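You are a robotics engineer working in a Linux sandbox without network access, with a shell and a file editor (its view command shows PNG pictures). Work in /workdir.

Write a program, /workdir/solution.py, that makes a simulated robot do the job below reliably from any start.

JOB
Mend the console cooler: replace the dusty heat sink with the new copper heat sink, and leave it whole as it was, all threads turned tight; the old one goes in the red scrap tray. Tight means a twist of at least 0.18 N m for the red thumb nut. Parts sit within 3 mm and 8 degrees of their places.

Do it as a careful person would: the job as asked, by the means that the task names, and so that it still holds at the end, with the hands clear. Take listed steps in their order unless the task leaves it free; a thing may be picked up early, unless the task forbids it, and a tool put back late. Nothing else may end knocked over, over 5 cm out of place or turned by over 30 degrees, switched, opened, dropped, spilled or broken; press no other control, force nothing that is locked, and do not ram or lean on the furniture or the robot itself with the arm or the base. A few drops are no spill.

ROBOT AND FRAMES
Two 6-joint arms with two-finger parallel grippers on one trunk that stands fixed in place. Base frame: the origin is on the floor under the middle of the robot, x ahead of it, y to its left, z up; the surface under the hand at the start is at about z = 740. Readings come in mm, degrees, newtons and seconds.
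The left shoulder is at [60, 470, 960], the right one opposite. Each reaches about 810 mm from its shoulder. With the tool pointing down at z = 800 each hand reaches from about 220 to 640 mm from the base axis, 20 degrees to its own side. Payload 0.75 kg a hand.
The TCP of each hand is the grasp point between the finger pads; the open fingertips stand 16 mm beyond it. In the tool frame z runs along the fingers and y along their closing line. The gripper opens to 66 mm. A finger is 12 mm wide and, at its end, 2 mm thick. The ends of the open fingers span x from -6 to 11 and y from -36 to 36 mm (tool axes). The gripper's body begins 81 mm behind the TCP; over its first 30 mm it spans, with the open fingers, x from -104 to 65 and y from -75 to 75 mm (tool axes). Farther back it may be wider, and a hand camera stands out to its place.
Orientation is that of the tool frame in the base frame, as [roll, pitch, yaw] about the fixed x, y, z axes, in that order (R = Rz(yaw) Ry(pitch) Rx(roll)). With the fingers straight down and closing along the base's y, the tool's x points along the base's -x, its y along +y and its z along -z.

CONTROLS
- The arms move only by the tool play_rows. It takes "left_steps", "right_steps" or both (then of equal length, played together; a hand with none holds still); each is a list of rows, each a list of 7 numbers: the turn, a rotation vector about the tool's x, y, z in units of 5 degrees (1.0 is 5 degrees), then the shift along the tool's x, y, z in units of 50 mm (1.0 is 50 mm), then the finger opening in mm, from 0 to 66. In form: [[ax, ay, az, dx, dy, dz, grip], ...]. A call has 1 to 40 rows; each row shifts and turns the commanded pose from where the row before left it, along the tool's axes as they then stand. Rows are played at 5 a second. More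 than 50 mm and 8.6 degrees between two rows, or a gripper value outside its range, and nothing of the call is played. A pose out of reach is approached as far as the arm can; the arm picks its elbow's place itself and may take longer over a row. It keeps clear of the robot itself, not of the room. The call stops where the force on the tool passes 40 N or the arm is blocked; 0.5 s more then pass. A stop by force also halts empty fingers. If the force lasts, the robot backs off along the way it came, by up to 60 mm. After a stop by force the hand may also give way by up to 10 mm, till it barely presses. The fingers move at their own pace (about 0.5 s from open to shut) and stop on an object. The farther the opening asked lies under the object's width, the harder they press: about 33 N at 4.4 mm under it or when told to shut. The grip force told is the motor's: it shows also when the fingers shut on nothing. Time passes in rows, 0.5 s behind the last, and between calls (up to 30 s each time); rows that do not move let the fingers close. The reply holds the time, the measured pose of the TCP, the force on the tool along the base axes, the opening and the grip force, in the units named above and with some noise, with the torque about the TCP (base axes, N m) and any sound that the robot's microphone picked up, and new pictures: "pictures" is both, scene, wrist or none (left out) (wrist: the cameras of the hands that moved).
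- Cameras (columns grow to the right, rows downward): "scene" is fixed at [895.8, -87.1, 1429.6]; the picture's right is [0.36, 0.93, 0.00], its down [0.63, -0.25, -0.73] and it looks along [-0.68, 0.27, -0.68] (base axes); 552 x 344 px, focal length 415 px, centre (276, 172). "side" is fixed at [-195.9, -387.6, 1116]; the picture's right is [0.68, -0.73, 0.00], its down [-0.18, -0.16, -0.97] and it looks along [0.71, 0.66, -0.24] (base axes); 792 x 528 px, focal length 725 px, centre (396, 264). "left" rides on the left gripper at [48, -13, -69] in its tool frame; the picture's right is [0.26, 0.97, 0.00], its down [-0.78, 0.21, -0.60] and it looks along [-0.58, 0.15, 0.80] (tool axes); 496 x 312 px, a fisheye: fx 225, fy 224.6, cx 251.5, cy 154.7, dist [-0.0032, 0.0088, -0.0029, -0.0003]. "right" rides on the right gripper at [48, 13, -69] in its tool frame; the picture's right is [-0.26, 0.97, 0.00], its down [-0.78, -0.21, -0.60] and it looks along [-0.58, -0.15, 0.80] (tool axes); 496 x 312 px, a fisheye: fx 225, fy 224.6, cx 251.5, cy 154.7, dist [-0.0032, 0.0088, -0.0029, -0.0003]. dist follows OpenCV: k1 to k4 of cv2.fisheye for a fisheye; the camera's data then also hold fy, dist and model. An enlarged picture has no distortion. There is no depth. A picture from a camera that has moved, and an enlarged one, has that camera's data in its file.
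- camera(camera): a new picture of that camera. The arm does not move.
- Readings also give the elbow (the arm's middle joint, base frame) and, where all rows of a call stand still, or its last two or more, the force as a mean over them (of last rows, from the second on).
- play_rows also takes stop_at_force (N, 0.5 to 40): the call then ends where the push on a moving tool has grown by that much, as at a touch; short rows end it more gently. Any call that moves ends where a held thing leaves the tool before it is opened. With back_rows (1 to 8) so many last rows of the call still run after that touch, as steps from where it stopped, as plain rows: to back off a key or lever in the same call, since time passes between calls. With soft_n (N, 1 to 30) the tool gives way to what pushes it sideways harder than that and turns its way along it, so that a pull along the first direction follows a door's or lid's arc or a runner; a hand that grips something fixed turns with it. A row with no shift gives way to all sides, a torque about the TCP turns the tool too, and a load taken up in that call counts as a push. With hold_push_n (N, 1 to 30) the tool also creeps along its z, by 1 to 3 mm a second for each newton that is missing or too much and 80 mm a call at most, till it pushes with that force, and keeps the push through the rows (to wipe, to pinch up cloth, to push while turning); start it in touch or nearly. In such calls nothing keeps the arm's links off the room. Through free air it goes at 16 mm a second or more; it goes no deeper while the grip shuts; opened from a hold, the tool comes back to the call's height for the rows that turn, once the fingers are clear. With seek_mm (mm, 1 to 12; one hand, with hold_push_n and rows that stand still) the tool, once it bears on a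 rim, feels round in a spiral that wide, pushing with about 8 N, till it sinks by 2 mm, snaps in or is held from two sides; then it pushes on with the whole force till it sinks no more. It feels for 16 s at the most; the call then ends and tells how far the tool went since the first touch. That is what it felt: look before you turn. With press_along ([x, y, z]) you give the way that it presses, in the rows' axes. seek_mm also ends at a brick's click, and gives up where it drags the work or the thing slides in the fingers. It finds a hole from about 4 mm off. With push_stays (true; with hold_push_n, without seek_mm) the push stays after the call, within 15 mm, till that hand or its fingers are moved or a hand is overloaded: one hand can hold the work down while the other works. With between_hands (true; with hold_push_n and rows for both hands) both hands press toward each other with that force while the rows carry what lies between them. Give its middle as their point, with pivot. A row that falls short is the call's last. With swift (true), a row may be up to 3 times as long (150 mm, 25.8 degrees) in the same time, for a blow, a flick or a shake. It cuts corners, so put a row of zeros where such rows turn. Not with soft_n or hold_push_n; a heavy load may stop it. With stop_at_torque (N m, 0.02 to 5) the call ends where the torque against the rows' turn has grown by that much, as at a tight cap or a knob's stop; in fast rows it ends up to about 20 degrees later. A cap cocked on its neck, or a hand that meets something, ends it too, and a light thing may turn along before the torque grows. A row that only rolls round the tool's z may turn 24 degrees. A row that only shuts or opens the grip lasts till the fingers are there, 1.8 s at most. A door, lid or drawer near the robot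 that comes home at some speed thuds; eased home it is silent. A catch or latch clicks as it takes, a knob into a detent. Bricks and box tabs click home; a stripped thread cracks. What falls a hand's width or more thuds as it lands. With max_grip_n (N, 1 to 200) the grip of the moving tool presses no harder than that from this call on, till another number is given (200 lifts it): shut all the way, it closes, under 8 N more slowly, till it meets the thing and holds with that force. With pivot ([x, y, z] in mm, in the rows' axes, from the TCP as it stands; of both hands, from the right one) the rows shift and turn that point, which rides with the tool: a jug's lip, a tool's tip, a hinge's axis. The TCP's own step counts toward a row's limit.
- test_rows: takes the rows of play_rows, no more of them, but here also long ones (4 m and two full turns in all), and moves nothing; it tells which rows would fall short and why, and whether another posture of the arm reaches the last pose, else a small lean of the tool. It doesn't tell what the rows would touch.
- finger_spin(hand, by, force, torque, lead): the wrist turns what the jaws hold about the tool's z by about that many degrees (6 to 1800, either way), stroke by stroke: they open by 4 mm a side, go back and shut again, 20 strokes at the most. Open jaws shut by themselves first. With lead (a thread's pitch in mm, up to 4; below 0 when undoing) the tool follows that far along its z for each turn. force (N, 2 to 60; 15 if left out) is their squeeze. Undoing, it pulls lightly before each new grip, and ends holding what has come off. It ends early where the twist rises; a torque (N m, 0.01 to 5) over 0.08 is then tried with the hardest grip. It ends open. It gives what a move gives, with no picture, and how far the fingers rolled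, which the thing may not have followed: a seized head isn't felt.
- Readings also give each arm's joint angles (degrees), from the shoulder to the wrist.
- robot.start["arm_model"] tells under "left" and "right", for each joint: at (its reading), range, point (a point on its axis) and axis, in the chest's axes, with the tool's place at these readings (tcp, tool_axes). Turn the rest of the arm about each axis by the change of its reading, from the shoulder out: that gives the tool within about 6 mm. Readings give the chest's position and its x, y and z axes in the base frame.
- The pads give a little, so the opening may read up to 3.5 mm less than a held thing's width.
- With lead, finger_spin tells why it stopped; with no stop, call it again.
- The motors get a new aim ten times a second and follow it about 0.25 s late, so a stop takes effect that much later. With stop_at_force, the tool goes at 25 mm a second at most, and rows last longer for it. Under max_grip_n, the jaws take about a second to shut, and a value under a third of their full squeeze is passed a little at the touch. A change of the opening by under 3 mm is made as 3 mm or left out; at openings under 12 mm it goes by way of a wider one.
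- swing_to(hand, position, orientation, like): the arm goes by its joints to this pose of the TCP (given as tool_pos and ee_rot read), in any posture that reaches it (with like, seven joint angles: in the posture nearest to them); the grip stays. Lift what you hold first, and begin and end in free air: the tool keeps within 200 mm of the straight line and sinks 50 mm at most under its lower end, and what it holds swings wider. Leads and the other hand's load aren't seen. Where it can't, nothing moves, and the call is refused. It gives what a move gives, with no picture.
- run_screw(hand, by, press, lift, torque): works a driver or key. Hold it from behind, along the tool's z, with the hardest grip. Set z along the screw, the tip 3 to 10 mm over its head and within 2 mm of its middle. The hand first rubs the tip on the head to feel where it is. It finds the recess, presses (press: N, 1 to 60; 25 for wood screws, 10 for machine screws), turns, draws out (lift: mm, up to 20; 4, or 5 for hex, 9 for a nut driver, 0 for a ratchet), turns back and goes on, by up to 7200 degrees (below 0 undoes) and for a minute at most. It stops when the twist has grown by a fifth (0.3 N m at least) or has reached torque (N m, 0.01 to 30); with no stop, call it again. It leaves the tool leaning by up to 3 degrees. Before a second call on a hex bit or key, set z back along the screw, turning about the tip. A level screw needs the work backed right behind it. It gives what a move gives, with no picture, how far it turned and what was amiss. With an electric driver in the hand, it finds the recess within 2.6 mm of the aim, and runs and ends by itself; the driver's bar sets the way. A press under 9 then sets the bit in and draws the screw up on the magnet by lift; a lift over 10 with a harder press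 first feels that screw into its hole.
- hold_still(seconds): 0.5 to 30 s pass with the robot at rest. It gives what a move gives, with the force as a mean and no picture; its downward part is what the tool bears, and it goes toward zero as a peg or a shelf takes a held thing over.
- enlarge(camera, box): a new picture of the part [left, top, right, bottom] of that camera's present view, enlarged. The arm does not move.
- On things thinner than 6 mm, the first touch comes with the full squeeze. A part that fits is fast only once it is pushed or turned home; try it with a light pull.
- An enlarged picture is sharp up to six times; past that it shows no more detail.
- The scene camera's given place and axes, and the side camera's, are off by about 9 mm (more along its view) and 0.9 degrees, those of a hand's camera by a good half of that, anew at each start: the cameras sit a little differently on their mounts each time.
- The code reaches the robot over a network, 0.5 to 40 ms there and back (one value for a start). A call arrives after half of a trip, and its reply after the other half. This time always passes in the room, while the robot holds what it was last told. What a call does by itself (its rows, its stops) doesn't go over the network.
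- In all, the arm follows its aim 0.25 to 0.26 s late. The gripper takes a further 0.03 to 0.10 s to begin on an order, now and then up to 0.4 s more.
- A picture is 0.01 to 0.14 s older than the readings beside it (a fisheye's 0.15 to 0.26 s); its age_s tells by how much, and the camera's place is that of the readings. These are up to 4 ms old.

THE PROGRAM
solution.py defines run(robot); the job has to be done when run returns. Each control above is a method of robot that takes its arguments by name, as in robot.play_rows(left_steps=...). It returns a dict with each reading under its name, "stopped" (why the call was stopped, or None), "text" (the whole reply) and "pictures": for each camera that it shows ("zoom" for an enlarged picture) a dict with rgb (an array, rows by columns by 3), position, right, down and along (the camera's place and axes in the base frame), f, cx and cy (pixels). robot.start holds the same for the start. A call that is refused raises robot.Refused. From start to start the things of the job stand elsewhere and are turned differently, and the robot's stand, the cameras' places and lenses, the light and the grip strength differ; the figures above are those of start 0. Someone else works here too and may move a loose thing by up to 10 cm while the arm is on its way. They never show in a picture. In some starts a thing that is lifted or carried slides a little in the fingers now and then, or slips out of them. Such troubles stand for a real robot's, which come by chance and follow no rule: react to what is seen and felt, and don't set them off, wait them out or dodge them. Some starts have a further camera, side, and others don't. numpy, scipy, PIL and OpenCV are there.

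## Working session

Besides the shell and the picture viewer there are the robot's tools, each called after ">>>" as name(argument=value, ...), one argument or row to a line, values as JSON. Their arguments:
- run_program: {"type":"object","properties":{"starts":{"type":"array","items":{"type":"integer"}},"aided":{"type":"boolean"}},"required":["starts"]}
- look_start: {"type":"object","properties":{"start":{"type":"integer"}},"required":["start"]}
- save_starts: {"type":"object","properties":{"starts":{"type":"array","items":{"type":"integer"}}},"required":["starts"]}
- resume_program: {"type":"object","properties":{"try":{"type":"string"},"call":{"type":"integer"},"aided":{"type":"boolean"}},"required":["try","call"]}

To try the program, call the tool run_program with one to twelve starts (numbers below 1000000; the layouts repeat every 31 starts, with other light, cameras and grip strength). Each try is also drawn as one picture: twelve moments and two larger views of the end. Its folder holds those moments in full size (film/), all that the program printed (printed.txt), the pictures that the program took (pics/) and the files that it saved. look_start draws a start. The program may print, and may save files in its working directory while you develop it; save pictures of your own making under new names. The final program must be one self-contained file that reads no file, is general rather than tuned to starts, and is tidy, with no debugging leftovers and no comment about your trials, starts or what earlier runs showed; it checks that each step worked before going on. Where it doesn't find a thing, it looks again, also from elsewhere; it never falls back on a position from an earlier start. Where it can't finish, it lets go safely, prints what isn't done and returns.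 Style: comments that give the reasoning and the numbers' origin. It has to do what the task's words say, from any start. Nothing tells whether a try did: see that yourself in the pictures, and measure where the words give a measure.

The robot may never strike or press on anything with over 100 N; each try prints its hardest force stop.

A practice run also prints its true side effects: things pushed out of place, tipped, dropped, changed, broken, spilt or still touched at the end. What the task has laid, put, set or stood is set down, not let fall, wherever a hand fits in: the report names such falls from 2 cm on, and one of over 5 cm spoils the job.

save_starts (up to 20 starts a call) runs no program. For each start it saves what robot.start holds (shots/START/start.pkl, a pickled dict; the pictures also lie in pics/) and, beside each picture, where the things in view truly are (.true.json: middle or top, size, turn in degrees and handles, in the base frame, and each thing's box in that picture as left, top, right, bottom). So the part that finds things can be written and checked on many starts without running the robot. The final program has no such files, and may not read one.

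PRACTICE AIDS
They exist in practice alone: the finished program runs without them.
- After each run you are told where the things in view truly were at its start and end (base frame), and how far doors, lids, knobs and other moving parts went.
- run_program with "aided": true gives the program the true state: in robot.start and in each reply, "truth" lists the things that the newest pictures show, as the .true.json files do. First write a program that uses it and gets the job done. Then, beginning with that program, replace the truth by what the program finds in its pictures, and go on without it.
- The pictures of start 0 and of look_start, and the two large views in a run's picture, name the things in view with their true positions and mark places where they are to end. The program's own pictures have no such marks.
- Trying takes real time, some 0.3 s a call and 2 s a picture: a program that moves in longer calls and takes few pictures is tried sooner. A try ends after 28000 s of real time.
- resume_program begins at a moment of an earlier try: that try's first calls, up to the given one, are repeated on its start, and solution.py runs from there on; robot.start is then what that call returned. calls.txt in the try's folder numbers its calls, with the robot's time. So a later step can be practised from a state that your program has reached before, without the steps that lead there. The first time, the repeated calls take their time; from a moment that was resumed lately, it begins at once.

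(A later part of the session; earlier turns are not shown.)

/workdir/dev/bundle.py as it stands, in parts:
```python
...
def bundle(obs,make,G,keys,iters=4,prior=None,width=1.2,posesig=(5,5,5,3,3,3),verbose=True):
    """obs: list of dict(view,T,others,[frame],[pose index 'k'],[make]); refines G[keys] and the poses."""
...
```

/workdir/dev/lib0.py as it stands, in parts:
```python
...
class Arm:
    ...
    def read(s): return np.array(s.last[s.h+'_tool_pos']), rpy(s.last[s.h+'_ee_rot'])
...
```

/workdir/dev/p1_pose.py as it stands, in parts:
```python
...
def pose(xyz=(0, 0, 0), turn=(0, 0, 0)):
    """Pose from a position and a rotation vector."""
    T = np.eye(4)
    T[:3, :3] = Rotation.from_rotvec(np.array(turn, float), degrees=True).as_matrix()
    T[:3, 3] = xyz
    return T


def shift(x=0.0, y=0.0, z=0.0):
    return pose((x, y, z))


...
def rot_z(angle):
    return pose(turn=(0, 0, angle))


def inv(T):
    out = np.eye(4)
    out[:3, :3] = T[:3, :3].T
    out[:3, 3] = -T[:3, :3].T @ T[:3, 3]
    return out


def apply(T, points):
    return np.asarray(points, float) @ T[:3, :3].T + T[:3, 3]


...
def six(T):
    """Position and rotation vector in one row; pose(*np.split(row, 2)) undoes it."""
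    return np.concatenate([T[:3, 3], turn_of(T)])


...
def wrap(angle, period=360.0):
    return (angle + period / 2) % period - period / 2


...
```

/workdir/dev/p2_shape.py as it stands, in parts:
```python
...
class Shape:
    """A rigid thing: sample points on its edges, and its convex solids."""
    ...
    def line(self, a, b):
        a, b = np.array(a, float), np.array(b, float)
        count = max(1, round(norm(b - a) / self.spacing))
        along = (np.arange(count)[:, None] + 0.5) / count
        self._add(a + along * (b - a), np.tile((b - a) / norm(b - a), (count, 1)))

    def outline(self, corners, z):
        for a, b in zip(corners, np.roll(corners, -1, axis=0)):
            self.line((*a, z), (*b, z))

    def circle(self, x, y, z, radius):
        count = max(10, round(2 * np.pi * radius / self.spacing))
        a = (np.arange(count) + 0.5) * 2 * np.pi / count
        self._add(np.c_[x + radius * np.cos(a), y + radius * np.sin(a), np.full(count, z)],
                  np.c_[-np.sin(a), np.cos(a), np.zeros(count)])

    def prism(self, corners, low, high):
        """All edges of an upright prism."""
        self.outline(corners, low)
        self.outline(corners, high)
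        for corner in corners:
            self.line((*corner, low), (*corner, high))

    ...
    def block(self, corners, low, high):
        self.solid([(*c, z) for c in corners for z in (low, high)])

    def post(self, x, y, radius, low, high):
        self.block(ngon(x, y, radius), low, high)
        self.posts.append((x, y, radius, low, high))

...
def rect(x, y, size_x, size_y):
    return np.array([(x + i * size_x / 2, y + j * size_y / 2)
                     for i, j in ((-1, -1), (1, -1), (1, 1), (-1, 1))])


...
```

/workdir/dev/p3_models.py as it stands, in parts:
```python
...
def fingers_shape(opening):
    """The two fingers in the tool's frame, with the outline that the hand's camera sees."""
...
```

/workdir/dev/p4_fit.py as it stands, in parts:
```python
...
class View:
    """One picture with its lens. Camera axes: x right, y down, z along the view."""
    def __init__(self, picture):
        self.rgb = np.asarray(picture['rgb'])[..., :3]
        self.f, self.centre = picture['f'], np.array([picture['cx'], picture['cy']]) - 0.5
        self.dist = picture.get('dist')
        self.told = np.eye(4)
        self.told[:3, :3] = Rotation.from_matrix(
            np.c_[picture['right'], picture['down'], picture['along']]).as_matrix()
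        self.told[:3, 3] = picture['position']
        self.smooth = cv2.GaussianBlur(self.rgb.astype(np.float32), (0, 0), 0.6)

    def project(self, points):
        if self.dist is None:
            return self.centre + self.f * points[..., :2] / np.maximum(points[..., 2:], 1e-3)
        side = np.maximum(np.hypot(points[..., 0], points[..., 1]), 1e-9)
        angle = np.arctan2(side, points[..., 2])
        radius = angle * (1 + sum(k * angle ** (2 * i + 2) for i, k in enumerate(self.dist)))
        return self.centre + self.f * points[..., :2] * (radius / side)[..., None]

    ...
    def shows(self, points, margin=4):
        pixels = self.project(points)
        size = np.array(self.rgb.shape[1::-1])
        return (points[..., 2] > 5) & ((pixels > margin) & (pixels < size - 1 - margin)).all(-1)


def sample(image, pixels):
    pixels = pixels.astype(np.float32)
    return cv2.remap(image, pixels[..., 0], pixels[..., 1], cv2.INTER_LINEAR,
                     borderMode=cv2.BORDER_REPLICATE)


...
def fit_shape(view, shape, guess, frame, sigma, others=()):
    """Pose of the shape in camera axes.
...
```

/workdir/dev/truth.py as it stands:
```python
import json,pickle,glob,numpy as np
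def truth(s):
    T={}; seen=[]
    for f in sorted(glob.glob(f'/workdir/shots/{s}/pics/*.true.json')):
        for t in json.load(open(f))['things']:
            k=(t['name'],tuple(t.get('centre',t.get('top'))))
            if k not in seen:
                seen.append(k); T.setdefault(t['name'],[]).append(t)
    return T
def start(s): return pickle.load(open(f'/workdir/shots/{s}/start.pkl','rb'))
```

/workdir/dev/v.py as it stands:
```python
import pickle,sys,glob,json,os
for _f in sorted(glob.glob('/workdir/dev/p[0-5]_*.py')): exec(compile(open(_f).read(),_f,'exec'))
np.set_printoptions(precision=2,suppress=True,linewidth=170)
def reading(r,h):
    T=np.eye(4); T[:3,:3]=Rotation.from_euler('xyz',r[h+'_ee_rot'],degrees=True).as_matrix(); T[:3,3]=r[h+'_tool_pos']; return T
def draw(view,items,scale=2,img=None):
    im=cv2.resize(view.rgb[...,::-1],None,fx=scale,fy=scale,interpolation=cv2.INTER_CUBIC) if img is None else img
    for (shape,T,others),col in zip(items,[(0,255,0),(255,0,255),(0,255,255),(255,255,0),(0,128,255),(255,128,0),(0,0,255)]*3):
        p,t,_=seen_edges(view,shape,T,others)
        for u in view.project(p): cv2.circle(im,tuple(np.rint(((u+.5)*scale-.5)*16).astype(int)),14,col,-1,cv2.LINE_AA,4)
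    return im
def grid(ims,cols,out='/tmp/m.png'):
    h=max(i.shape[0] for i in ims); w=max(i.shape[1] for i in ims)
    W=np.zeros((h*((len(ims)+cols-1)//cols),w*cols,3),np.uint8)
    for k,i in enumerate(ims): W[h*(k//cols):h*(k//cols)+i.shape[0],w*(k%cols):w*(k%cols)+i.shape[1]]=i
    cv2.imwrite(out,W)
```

View /tmp/m.png

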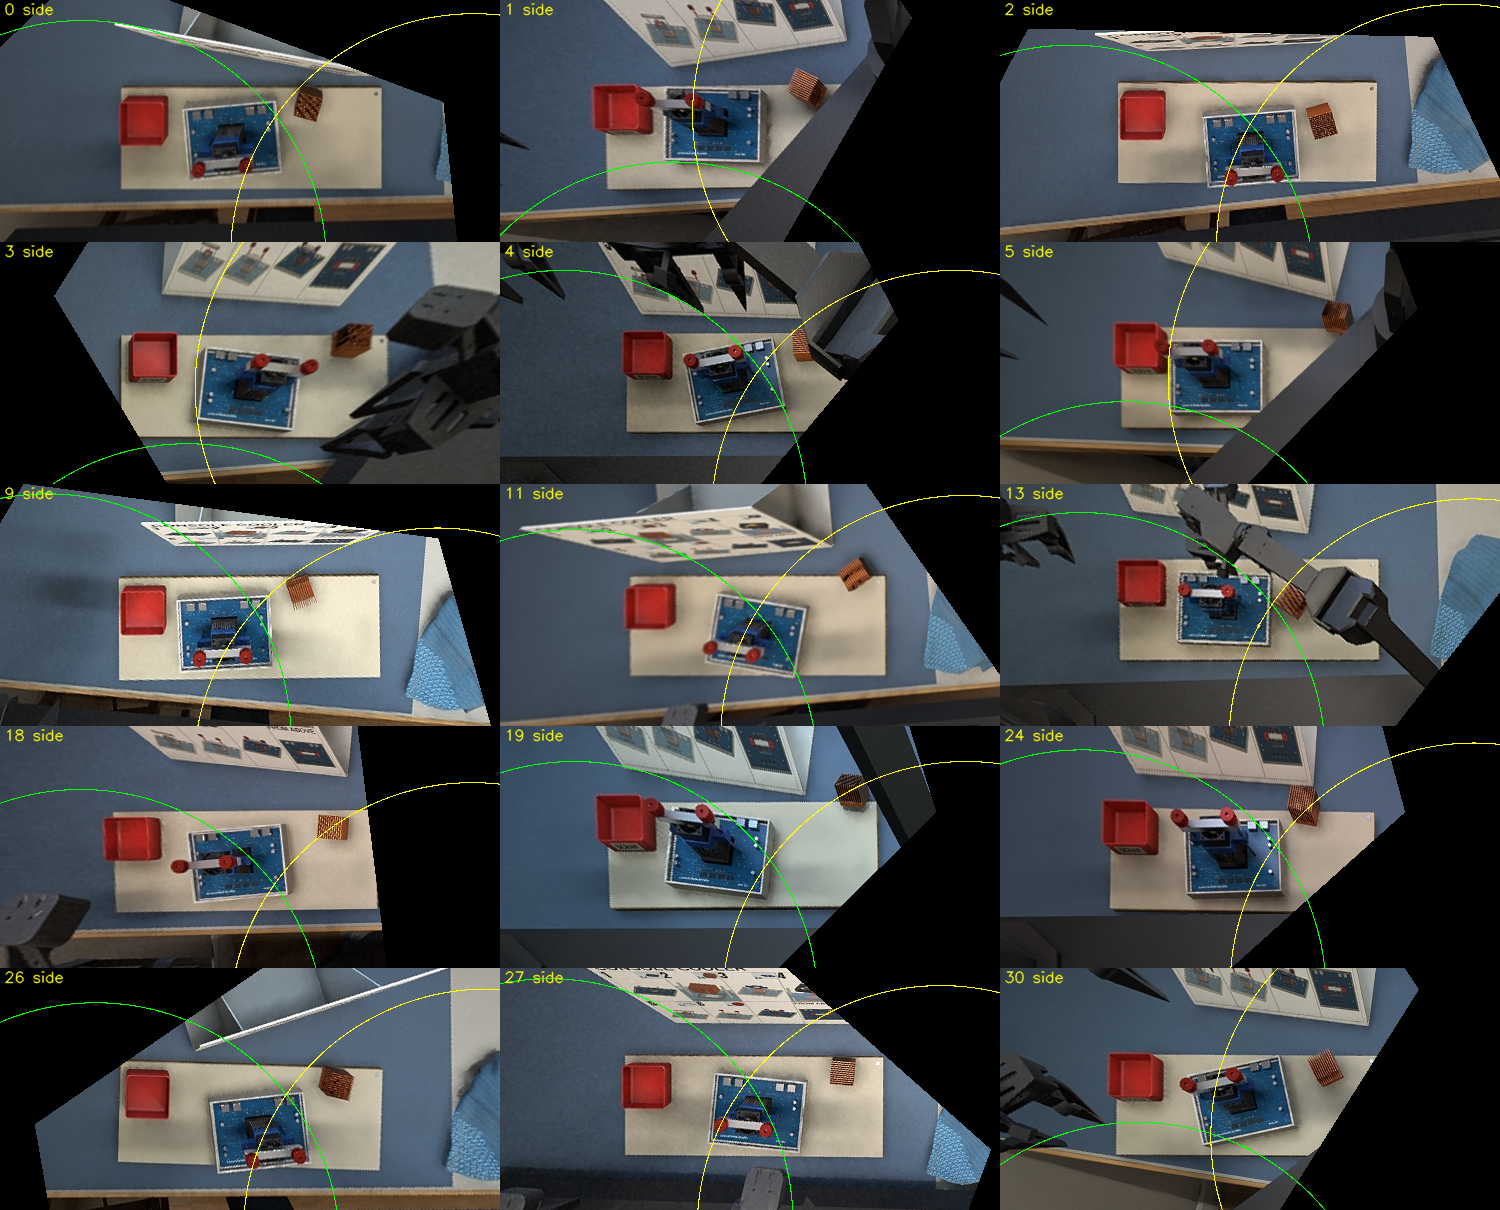

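```bash
cd /workdir/dev; cat > g18.py <<'E'
from v import *
from truth import *
for s in range(31):
    T=truth(s); st=start(s); b=T['beige job board'][0]; B=pose((*b['centre'][:2],752),(0,0,b['yaw']))
    l=T['console cooler leaflet'][0]; cu=T['copper heat sink'][0]
    print(s,'bz',b['centre'][2],'leaf',apply(inv(B),l['centre']).round(),l['size'],wrap(l['yaw']-b['yaw']),l['tilt'],'cu',apply(inv(B),cu['centre']).round(),wrap(cu['yaw']-b['yaw']),'L',np.round(st['left_tool_pos']),'R',np.round(st['right_tool_pos']), 'side' in st['pictures'])
log=pickle.load(open('../runs/014_start0/log.pkl','rb'))
for i in list(range(76,84))+list(range(202,210))+list(range(253,261))+list(range(359,367)):
    o=log[i]['out']; 
    if 'left_force' in o: print(i,log[i]['call'],o['time'],o['left_tool_pos'],o['left_force'],o['left_opening'])
E
python3 g18.py
```

```text
0 bz 746.0 leaf [ 44. 280. 121.] [420.0, 193.0, 265.0] -11.0 0 cu [135.  95.  16.] 74.0 L [ 325.  263. 1089.] R [353.  -0. 980.] True
1 bz 746.0 leaf [ 31. 293. 121.] [420.0, 193.0, 265.0] 8.0 0 cu [175.  98.  16.] 64.0 L [346.  64. 981.] R [ 330. -256. 1106.] True
2 bz 746.0 leaf [-37. 300. 121.] [420.0, 193.0, 265.0] 3.0 0 cu [171.  41.  16.] 106.0 L [ 327.  134. 1028.] R [ 331. -121. 1052.] True
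3 bz 746.0 leaf [  4. 306. 121.] [420.0, 193.0, 265.0] -4.0 0 cu [205.  95.  16.] -95.0 L [352.   3. 980.] R [ 376. -298. 1055.] True
4 bz 746.0 leaf [-66. 261. 121.] [420.0, 193.0, 265.0] -2.0 0 cu [132.  76.  16.] -87.0 L [ 360.  210. 1036.] R [ 349.  -52. 1023.] True
5 bz 746.0 leaf [ 18. 335. 121.] [420.0, 193.0, 265.0] -14.0 0 cu [213. 133.  12.] 171.0 L [ 351.   17. 1013.] R [ 358. -316. 1014.] True
6 bz 746.0 leaf [-53. 334. 121.] [420.0, 193.0, 265.0] 12.0 0 cu [236. 110.  16.] 18.0 L [ 350.   44. 1006.] R [ 381. -331. 1012.] True
7 bz 746.0 leaf [-45. 289. 121.] [420.0, 193.0, 265.0] -7.0 0 cu [137.  49.  16.] 36.0 L [344.  74. 982.] R [ 345. -317. 1011.] True
8 bz 746.0 leaf [-35. 294. 121.] [420.0, 193.0, 265.0] 9.0 0 cu [262. 115.  16.] 15.0 L [288.  -8. 981.] R [ 386. -385. 1012.] True
9 bz 746.0 leaf [ 31. 289. 121.] [420.0, 193.0, 265.0] 0.0 0 cu [119.  95.  16.] 19.0 L [ 407.  358. 1013.] R [349. -48. 981.] True
10 bz 746.0 leaf [-36. 294. 121.] [420.0, 193.0, 265.0] -2.0 0 cu [120.  80.  16.] -75.0 L [347.  57. 981.] R [ 390. -375. 1100.] True
11 bz 746.0 leaf [-37. 267. 121.] [420.0, 193.0, 265.0] 5.0 0 cu [246. 130.  14.] -145.0 L [ 313.  164. 1093.] R [ 326. -135. 1020.] True
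12 bz 746.0 leaf [-95. 303. 121.] [420.0, 193.0, 265.0] 3.0 0 cu [236. 112.  16.] -16.0 L [ 434.  382. 1004.] R [ 288.  -20. 1038.] True
13 bz 746.0 leaf [-60. 306. 121.] [420.0, 193.0, 265.0] -7.0 0 cu [110.  13.  16.] -124.0 L [ 346.  289. 1052.] R [348. -54. 982.] TrueTraceback (most recent call last):
  File "/workdir/dev/g18.py", line 5, in <module>
    l=T['console cooler leaflet'][0]; cu=T['copper heat sink'][0]
      ~^^^^^^^^^^^^^^^^^^^^^^^^^^
KeyError: 'console cooler leaflet'
```

```bash
cd /workdir/dev; sed -i "s/for s in range(31):/for s in range(14,31):/; s/l=T\['console cooler leaflet'\]\[0\];/l=T.get('console cooler leaflet',[dict(centre=[0,0,0],size=0,yaw=0,tilt=0)])[0];/; s/l\['size'\],//" g18.py; python3 g18.py
```

```text
14 bz 746.0 leaf [   4. -369. -752.] 88.0 0 cu [152.  70.  16.] -27.0 L [ 342.  240. 1035.] R [ 281.  -65. 1064.] True
15 bz 746.0 leaf [-64. 268. 121.] 4.0 0 cu [150.  90.  16.] -88.0 L [ 337.  248. 1078.] R [ 352.  -17. 1010.] True
16 bz 746.0 leaf [-48. 290. 121.] -11.0 0 cu [160.  92.  16.] 84.0 L [ 296.  195. 1092.] R [ 336. -105.  982.] True
17 bz 746.0 leaf [  6. 320. 121.] -17.0 0 cu [129.  13.  16.] 98.0 L [ 348.   57. 1025.] R [ 340. -311. 1011.] True
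18 bz 746.0 leaf [  64. -458. -752.] 91.0 0 cu [217.  79.  16.] -5.0 L [ 379.  280. 1014.] R [ 340.  -92. 1038.] True
19 bz 746.0 leaf [-55. 269. 121.] -8.0 0 cu [260. 129.  14.] 172.0 L [ 350.  271. 1046.] R [ 347.  -64. 1023.] True
20 bz 746.0 leaf [-19. 281. 121.] -5.0 0 cu [156.  89.  16.] -146.0 L [ 300.  188. 1086.] R [ 281.  -64. 1066.] True
21 bz 746.0 leaf [ 14. 280. 121.] -6.0 0 cu [145.   2.  16.] -107.0 L [ 370.  272. 1026.] R [345. -69. 981.] True
22 bz 746.0 leaf [-64. 297. 121.] -4.0 0 cu [220.  93.  16.] 151.0 L [ 369.  245. 1073.] R [ 333. -114.  982.] True
23 bz 746.0 leaf [-64. 306. 121.] 13.0 0 cu [260. 119.  16.] 16.0 L [ 333.  253. 1026.] R [ 344.  -76. 1027.] True
24 bz 746.0 leaf [-42. 295. 121.] -4.0 0 cu [152. 112.  16.] 170.0 L [ 337.  248. 1105.] R [ 284.  -49. 1045.] True
25 bz 746.0 leaf [-20. 312. 121.] 0.0 0 cu [250. 121.  16.] -86.0 L [352.  21. 980.] R [ 385. -303. 1038.] True
26 bz 746.0 leaf [ 33. 305. 121.] 19.0 0 cu [191.  94.  16.] 78.0 L [ 345.  235. 1073.] R [346. -66. 982.] True
27 bz 746.0 leaf [ 20. 295. 121.] 0.0 0 cu [215.  93.  16.] 86.0 L [ 330.  124. 1052.] R [ 320. -148. 1016.] True
28 bz 746.0 leaf [-48. 296. 121.] -9.0 0 cu [168. 100.  16.] -117.0 L [ 353.  222. 1046.] R [346. -66. 982.] True
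29 bz 746.0 leaf [-53. 305. 121.] -11.0 0 cu [180.  60.  16.] 0.0 L [ 307.  174. 1070.] R [ 333. -114. 1037.] True
30 bz 746.0 leaf [ 90. 315. 121.] -7.0 0 cu [196.  78.  16.] -155.0 L [348.  50. 981.] R [ 327. -260. 1077.] True
77 play_rows 131.4 [270.1, 348.6, 801.3] [0.7, -2.0, 2.9] 26.6
78 play_rows 132.9 [268.6, 345.1, 779.5] [0.0, 1.0, 3.7] 26.6
79 play_rows 133.8 [269.3, 345.0, 774.1] [0.9, -0.7, 3.7] 26.6
80 play_rows 135.2 [268.9, 344.7, 768.7] [-2.8, -0.6, 11.9] 26.8
81 play_rows 137.6 [269.0, 344.6, 768.6] [-1.0, 0.8, 0.7] 39.6
82 play_rows 139.3 [274.0, 346.3, 804.1] [-1.2, 1.1, -5.4] 39.6
83 play_rows 140.5 [274.5, 347.2, 804.9] [-0.2, -0.3, -6.6] 65.6
203 play_rows 324.5 [267.8, 256.7, 801.4] [1.1, -1.7, 2.4] 15.2
204 play_rows 326.1 [267.0, 256.8, 781.0] [0.9, -2.2, 3.6] 15.2
205 play_rows 327.0 [267.5, 256.9, 773.3] [0.7, -1.0, 2.7] 15.2
206 play_rows 328.3 [267.2, 256.1, 768.6] [-1.9, 2.5, 11.6] 15.2
207 play_rows 329.5 [267.4, 256.8, 767.8] [-3.4, 3.4, 6.8] 30.0
208 play_rows 331.3 [266.9, 257.0, 802.0] [-0.7, 1.2, -6.4] 30.0
209 play_rows 332.4 [266.8, 256.3, 802.6] [-0.2, 1.1, -4.9] 66.0
254 play_rows 398.6 [404.0, 405.7, 790.4] [1.3, -0.8, 2.1] 49.2
255 play_rows 400.1 [406.5, 405.8, 768.1] [-1.1, 0.9, 1.8] 49.2
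256 play_rows 401.3 [405.5, 404.7, 762.8] [0.2, 0.9, 3.9] 49.2
257 play_rows 402.6 [405.0, 405.3, 759.3] [-6.7, -0.3, 13.1] 49.2
258 play_rows 403.7 [404.2, 406.9, 755.8] [-4.4, 0.8, 5.4] 65.8
259 play_rows 405.5 [404.1, 408.6, 790.2] [-0.3, 0.7, -5.7] 66.0
260 play_rows 406.4 [404.3, 408.6, 790.5] [0.0, -0.9, -5.7] 66.0
360 play_rows 552.5 [419.0, 306.3, 821.3] [1.0, 0.0, 1.5] 53.6
361 play_rows 554.0 [417.1, 300.8, 800.9] [-5.8, 2.6, 1.4] 53.6
362 play_rows 555.0 [418.9, 302.6, 795.2] [-5.6, 3.2, 1.8] 53.6
363 play_rows 556.3 [420.0, 298.6, 791.1] [2.8, -2.0, 10.3] 53.6
364 play_rows 557.4 [417.9, 299.9, 786.6] [0.8, -1.4, 3.3] 65.6
365 play_rows 559.2 [416.7, 303.1, 818.8] [-0.7, 0.3, -5.8] 65.6
366 play_rows 560.1 [416.9, 303.1, 819.2] [-0.1, -0.7, -6.6] 65.6
```

```bash
cd /workdir/dev; cat > g19.py <<'E'
exec(open('g16.py').read().split('JOBS=')[0])
def bar(G):
    s=Shape(1.5); s.prism(rect(0,0,G['L'],G['W']),0,9); s.block(rect(0,0,G['L'],G['W']),0,9)
    for x in (-48,48): s.circle(x,0,9,G['hr'])
    return s
def sink(G):
    s=Shape(1.5); n=12; s.block(rect(0,0,54,54),0,32); s.outline(rect(0,0,54,54),0)
    for c in rect(0,0,54,54): s.line((*c,0),(*c,32))
    for k in range(n):
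        x=(k/(n-1)-.5)*G['span']
        s.outline(rect(x,0,G['t'],54),32)
    return s
def tray(G):
    s=Shape(2)
    for a,z in ((G['o'],G['h']),(G['i'],G['h']),(G['i'],G['fz'])):
        for k in range(4):
            R=rot_z(90*k); s.line(apply(R,(a/2,-38,z)),apply(R,(a/2,38,z)))
    for r in (rect(48.5,0,3,100),rect(-48.5,0,3,100),rect(0,48.5,100,3),rect(0,-48.5,100,3)): s.block(r,0,27.5)
    return s
def collar(G):
    s=Shape(1.5); s.prism(rect(0,0,54,54),0,12); s.block(rect(0,0,54,54),0,12); s.circle(0,0,12,G['bore'])
    for k in (1,-1):
        r=rect(k*(G['L']+27)/2,0,G['L']-27,G['aw']); s.prism(r,G['a0'],G['ah']); s.block(r,G['a0'],G['ah']); s.circle(k*48,0,G['ah'],G['hr'])
        s.post(k*G['px'],k*G['px'],G['pr'],12,17.5)
    return s
JOBS=dict(bar=(bar,dict(L=117,W=16,hr=3.75),('bar',),(150,30,350,230)),sink=(sink,dict(t=1.5,span=52.5),('sink',),None),tray=(tray,dict(o=100,i=94,h=28,fz=4),('sink',),None),
 collar=(collar,dict(bore=22,aw=20,ah=12,a0=2,L=57.5,hr=3.75,px=20,pr=2),('collar',),None))
ims=[]
for name in sys.argv[1:]:
    mk,G,tags,_=JOBS[name]; obs=[]
    for l in log:
        if l.get('tag') not in tags: continue
        v=View(l['out']['pictures']['zoom']); oth=[(fingers_shape(l['opening']),inv(l['mount']),1.5)]
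        T=inv(l['cam'])@l['X']
        if name=='tray': oth.append((sink(dict(t=1.5,span=52.5)),T,4)); T=T@shift(z=-4)
        f=fit_shape(v,mk(G),T,T,[3.5,3.5,.7,.3,.3,2],oth)
        print(name,'%.2f'%f.share,six(inv(l['X'])@l['cam']@f.T)); obs.append(dict(view=v,T=f.T,others=oth))
    for w in (3,2,1.5,1.2,1.0): G=bundle(obs,mk,G,list(G),width=w,posesig=(1,1,.5,.3,.3,1),verbose=w==1.0)
    for o in obs[1:3]: ims.append(draw(o['view'],[(mk(G),o['T'],o['others'])],1,np.clip((o['view'].rgb[...,::-1]/230.)**.65*255,0,255).astype(np.uint8).copy()))
grid(ims,3)
E
python3 g19.py bar sink tray collar >/tmp/o.txt; cat /tmp/o.txt; python3 - <<'E'
import cv2
im=cv2.imread('/tmp/m.png'); cv2.imwrite('/tmp/m.png',im[:992])
E
```

```text
bar 0.63 [ 2.13  0.18 -1.42 -0.51 -0.39  0.04]
bar 0.77 [ 0.55  0.56 -1.33 -0.46  0.11  0.15]
bar 0.69 [ 0.    0.08 -1.4  -0.44  0.45  0.23]
bar 0.74 [ 1.33 -0.88 -0.49 -0.51 -0.09  0.17]
share 0.839 L=117.04(0.14), W=15.52(0.03), hr=3.83(0.02)
sink 0.83 [ 1.27  1.23 -0.37 -0.01  0.06 -0.42]
sink 0.77 [ 0.74  2.09 -0.25  0.04 -0.01 -0.47]
sink 0.83 [ 0.21  1.41 -0.2  -0.05  0.25 -0.43]
sink 0.72 [ 0.7   0.85 -0.29  0.07 -0.16 -0.47]
sink 0.74 [ 1.33  0.7  -0.09 -0.12  0.04 -0.5 ]
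share 0.819 t=1.36(0.01), span=52.72(0.04)
tray 0.48 [-0.36  1.05 -4.08  0.06  0.31  0.26]
tray 0.43 [-2.19  1.16 -4.1  -0.29 -0.07  0.55]
tray 0.57 [ 0.3   1.15 -3.99  0.1  -0.13  0.51]
tray 0.56 [-0.14  0.51 -4.71  0.19 -0.06  0.38]
tray 0.54 [ 0.71  0.11 -5.03 -0.23  0.16  0.28]
share 0.679 o=98.78(0.70), i=94.09(0.67), h=28.68(0.79), fz=-0.33(0.99)
collar 0.75 [ 1.85 -0.84 -0.64  0.02 -0.01  0.88]
collar 0.70 [ 0.94 -0.38 -0.79 -0.04  0.08  0.93]
collar 0.72 [-0.01 -0.52 -0.79  0.12 -0.03  0.96]
collar 0.73 [ 1.45 -1.67 -0.93  0.1  -0.03  1.05]
share 0.785 bore=22.19(0.02), aw=19.65(0.03), ah=12.17(0.05), a0=2.09(0.14), L=57.54(0.04), hr=3.66(0.03), px=20.11(0.03), pr=1.93(0.03)
```

View /tmp/m.png

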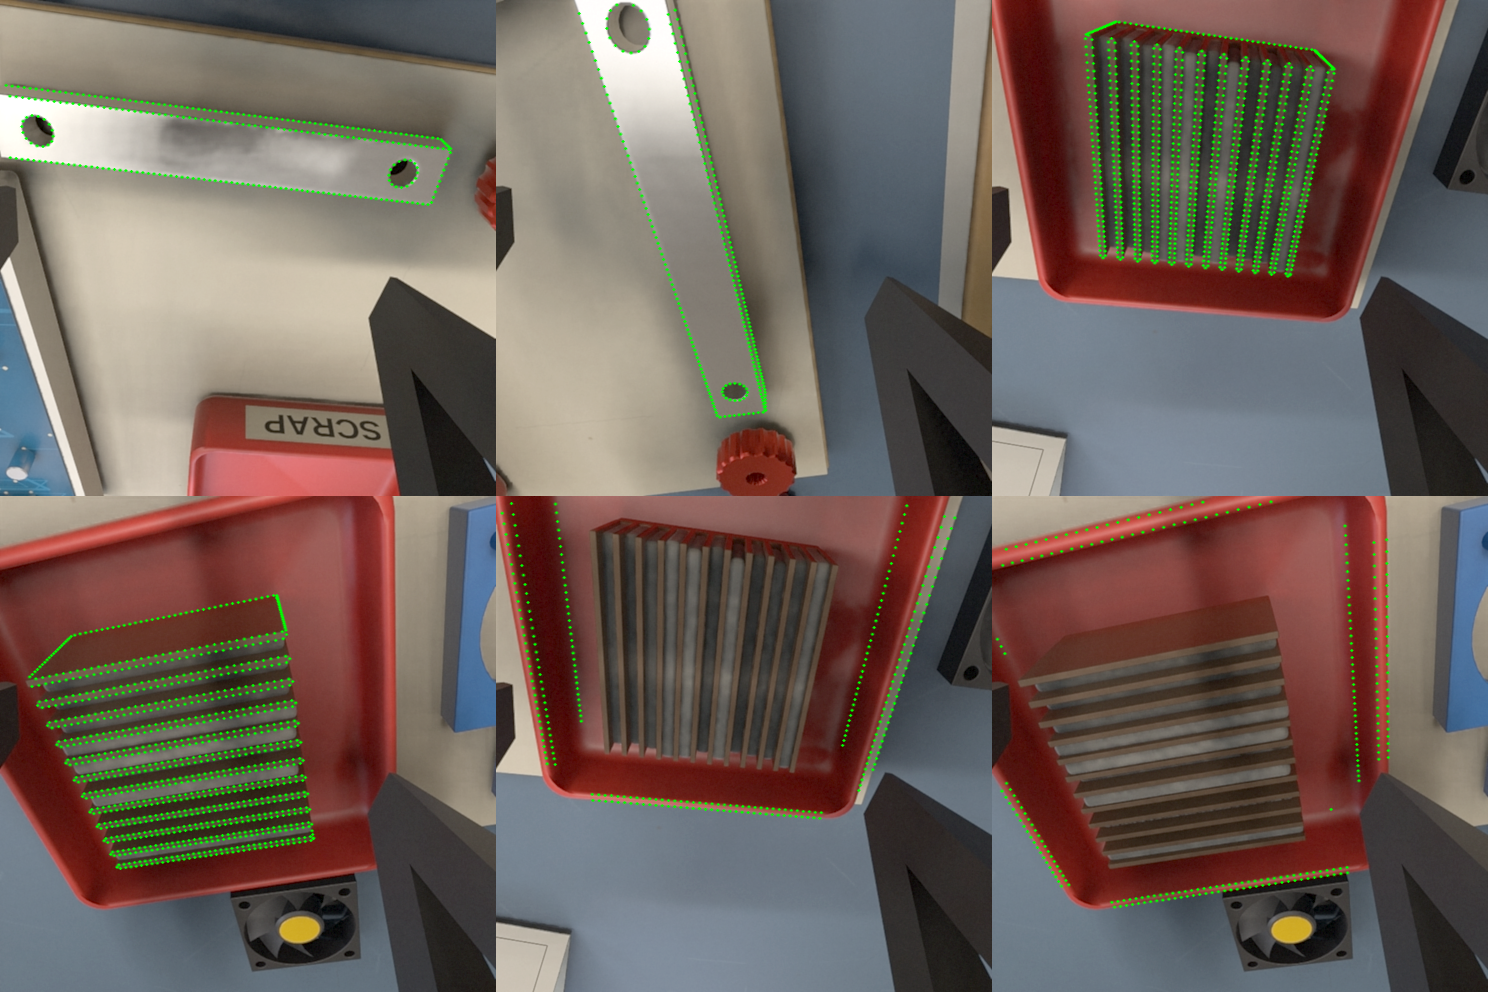

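```bash
cd /workdir/dev; python3 - <<'E'
from v import *
from truth import *
ims=[]
for s,c in ((5,'scene'),(25,'scene'),(8,'scene'),(17,'scene'),(6,'scene'),(10,'scene'),(5,'side'),(25,'side'),(8,'side')):
    st=start(s); p=st['pictures'][c]; im=p['rgb'][...,::-1]; im=cv2.resize(np.clip((im/255.)**.7*255,0,255).astype(np.uint8),(520,330),interpolation=cv2.INTER_AREA)
    cv2.putText(im,'%d %s %s'%(s,c,np.round(p['position'])),(4,14),0,.5,(0,255,255),1,cv2.LINE_AA); ims.append(im)
grid(ims,3)
E
```

```text
(no output)
```

View /tmp/m.png

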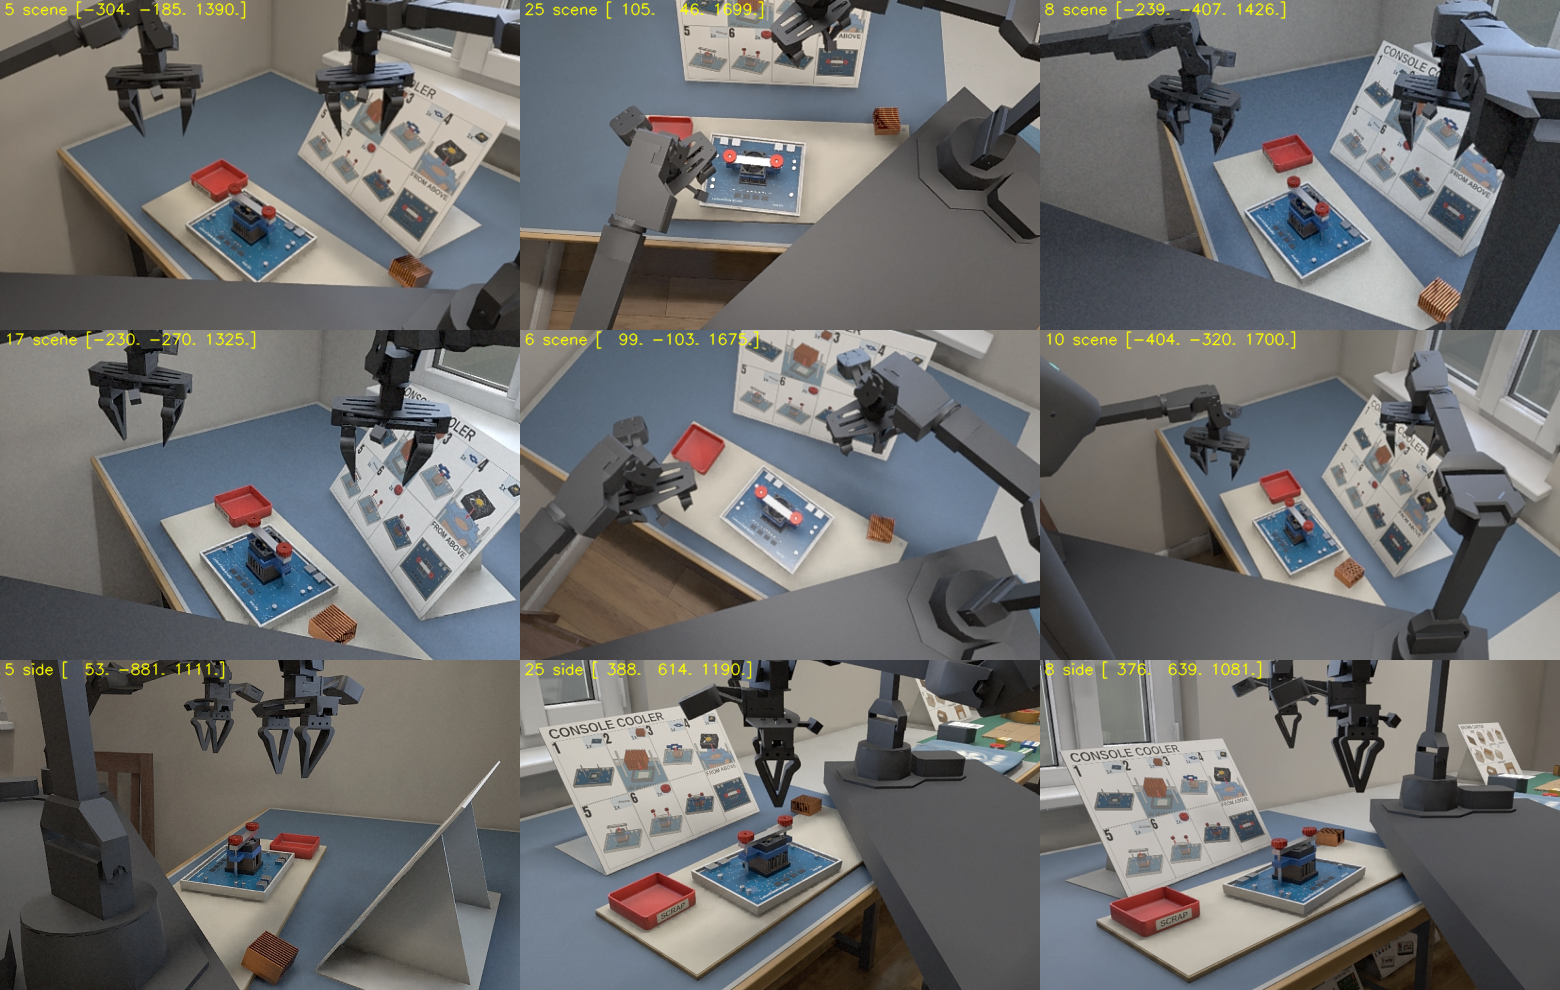

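```bash
cd /workdir/dev; cat > g20.py <<'E'
from v import *
from truth import *
# slab edge: maximise the contrast along a line x=X, z=Z in the scene pictures of the diagonal layouts
V=[View(start(s)['pictures']['scene']) for s in (1,5,6,8,10,17,25,30,4,19,24)]
best=[]
for X in range(120,220,3):
  for Z in range(780,880,3):
    sc=0
    for v in V:
        P=np.c_[np.full(30,X),np.linspace(-330,0,30),np.full(30,Z)]
        a=apply(inv(v.told),P+(8,0,0)); b=apply(inv(v.told),P-(8,0,0)); ok=v.shows(a)&v.shows(b)
        if ok.sum()>3: sc+=np.mean(np.log(sample(v.smooth,v.project(a[ok])[None])[0].mean(1)+5)-np.log(sample(v.smooth,v.project(b[ok])[None])[0].mean(1)+5))
    best.append((sc,X,Z))
print(sorted(best)[-4:])
def feat(v,T,half,z):
    g=np.mgrid[-1:1:15j,-1:1:15j]; P=apply(T,np.stack([g[0]*half[0],g[1]*half[1],0*g[0]+z],-1))
    if not v.shows(P).all(): return None
    c=np.log(np.median(sample(v.smooth,v.project(P)).reshape(-1,3),0)+10); return c[0]-c[1],c[2]-c[1],c.mean()
S={}
for s in range(31):
    T=truth(s); st=start(s)
    for cam in ('scene','side'):
        v=View(st['pictures'][cam])
        for n,half,z in (('copper heat sink',(18,18),10),('red scrap tray',(35,35),5),('open games console',(90,65),-33),('beige job board',(300,110),6)):
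            t=T[n][0]; f=feat(v,inv(v.told)@pose(t['centre'],(0,0,t['yaw'])),half,z)
            if f: S.setdefault(n,[]).append(f)
log=pickle.load(open('../runs/014_start0/log.pkl','rb'))
for l in log:
    for n,half,z in (('nut',(9,9),15),('bar',(55,6),9),('fan',(23,23),15),('collar',(55,8),12),('sink',(24,24),32)):
        if l.get('tag')==n:
            v=View(l['out']['pictures']['zoom']); f=feat(v,inv(l['cam'])@l['X']@(shift(0,0,0) if n!='collar' else shift(42,0,0)),half if n!='collar' else (12,8),z)
            if f: S.setdefault(n,[]).append(f)
for n,f in S.items(): print(n,len(f),np.percentile(f,(10,50,90),axis=0).T.round(2).tolist())
E
python3 g20.py
```

```text
[(np.float32(3.0904045), 183, 846), (np.float32(3.132855), 189, 837), (np.float32(3.1494913), 195, 828), (np.float32(3.1724877), 165, 870)]
copper heat sink 62 [[0.33, 0.45, 0.56], [-0.51, -0.31, -0.14], [3.85, 4.23, 4.64]]
red scrap tray 62 [[0.78, 1.12, 1.24], [-0.17, -0.1, -0.04], [3.93, 4.21, 4.53]]
open games console 62 [[-0.62, -0.49, -0.38], [0.2, 0.29, 0.33], [4.02, 4.18, 4.34]]
beige job board 28 [[0.01, 0.09, 0.19], [-0.12, 0.01, 0.11], [4.44, 4.82, 5.04]]
nut 4 [[1.23, 1.26, 1.32], [-0.34, -0.32, -0.2], [3.05, 3.34, 3.48]]
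bar 1 [[0.04, 0.04, 0.04], [-0.06, -0.06, -0.06], [4.8, 4.8, 4.8]]
fan 4 [[0.03, 0.04, 0.05], [-0.12, -0.07, -0.02], [2.97, 3.11, 3.24]]
collar 3 [[-0.43, -0.38, -0.31], [0.39, 0.43, 0.44], [4.26, 4.47, 4.47]]
sink 4 [[0.11, 0.21, 0.22], [-0.22, -0.19, -0.16], [3.59, 3.7, 3.72]]
```

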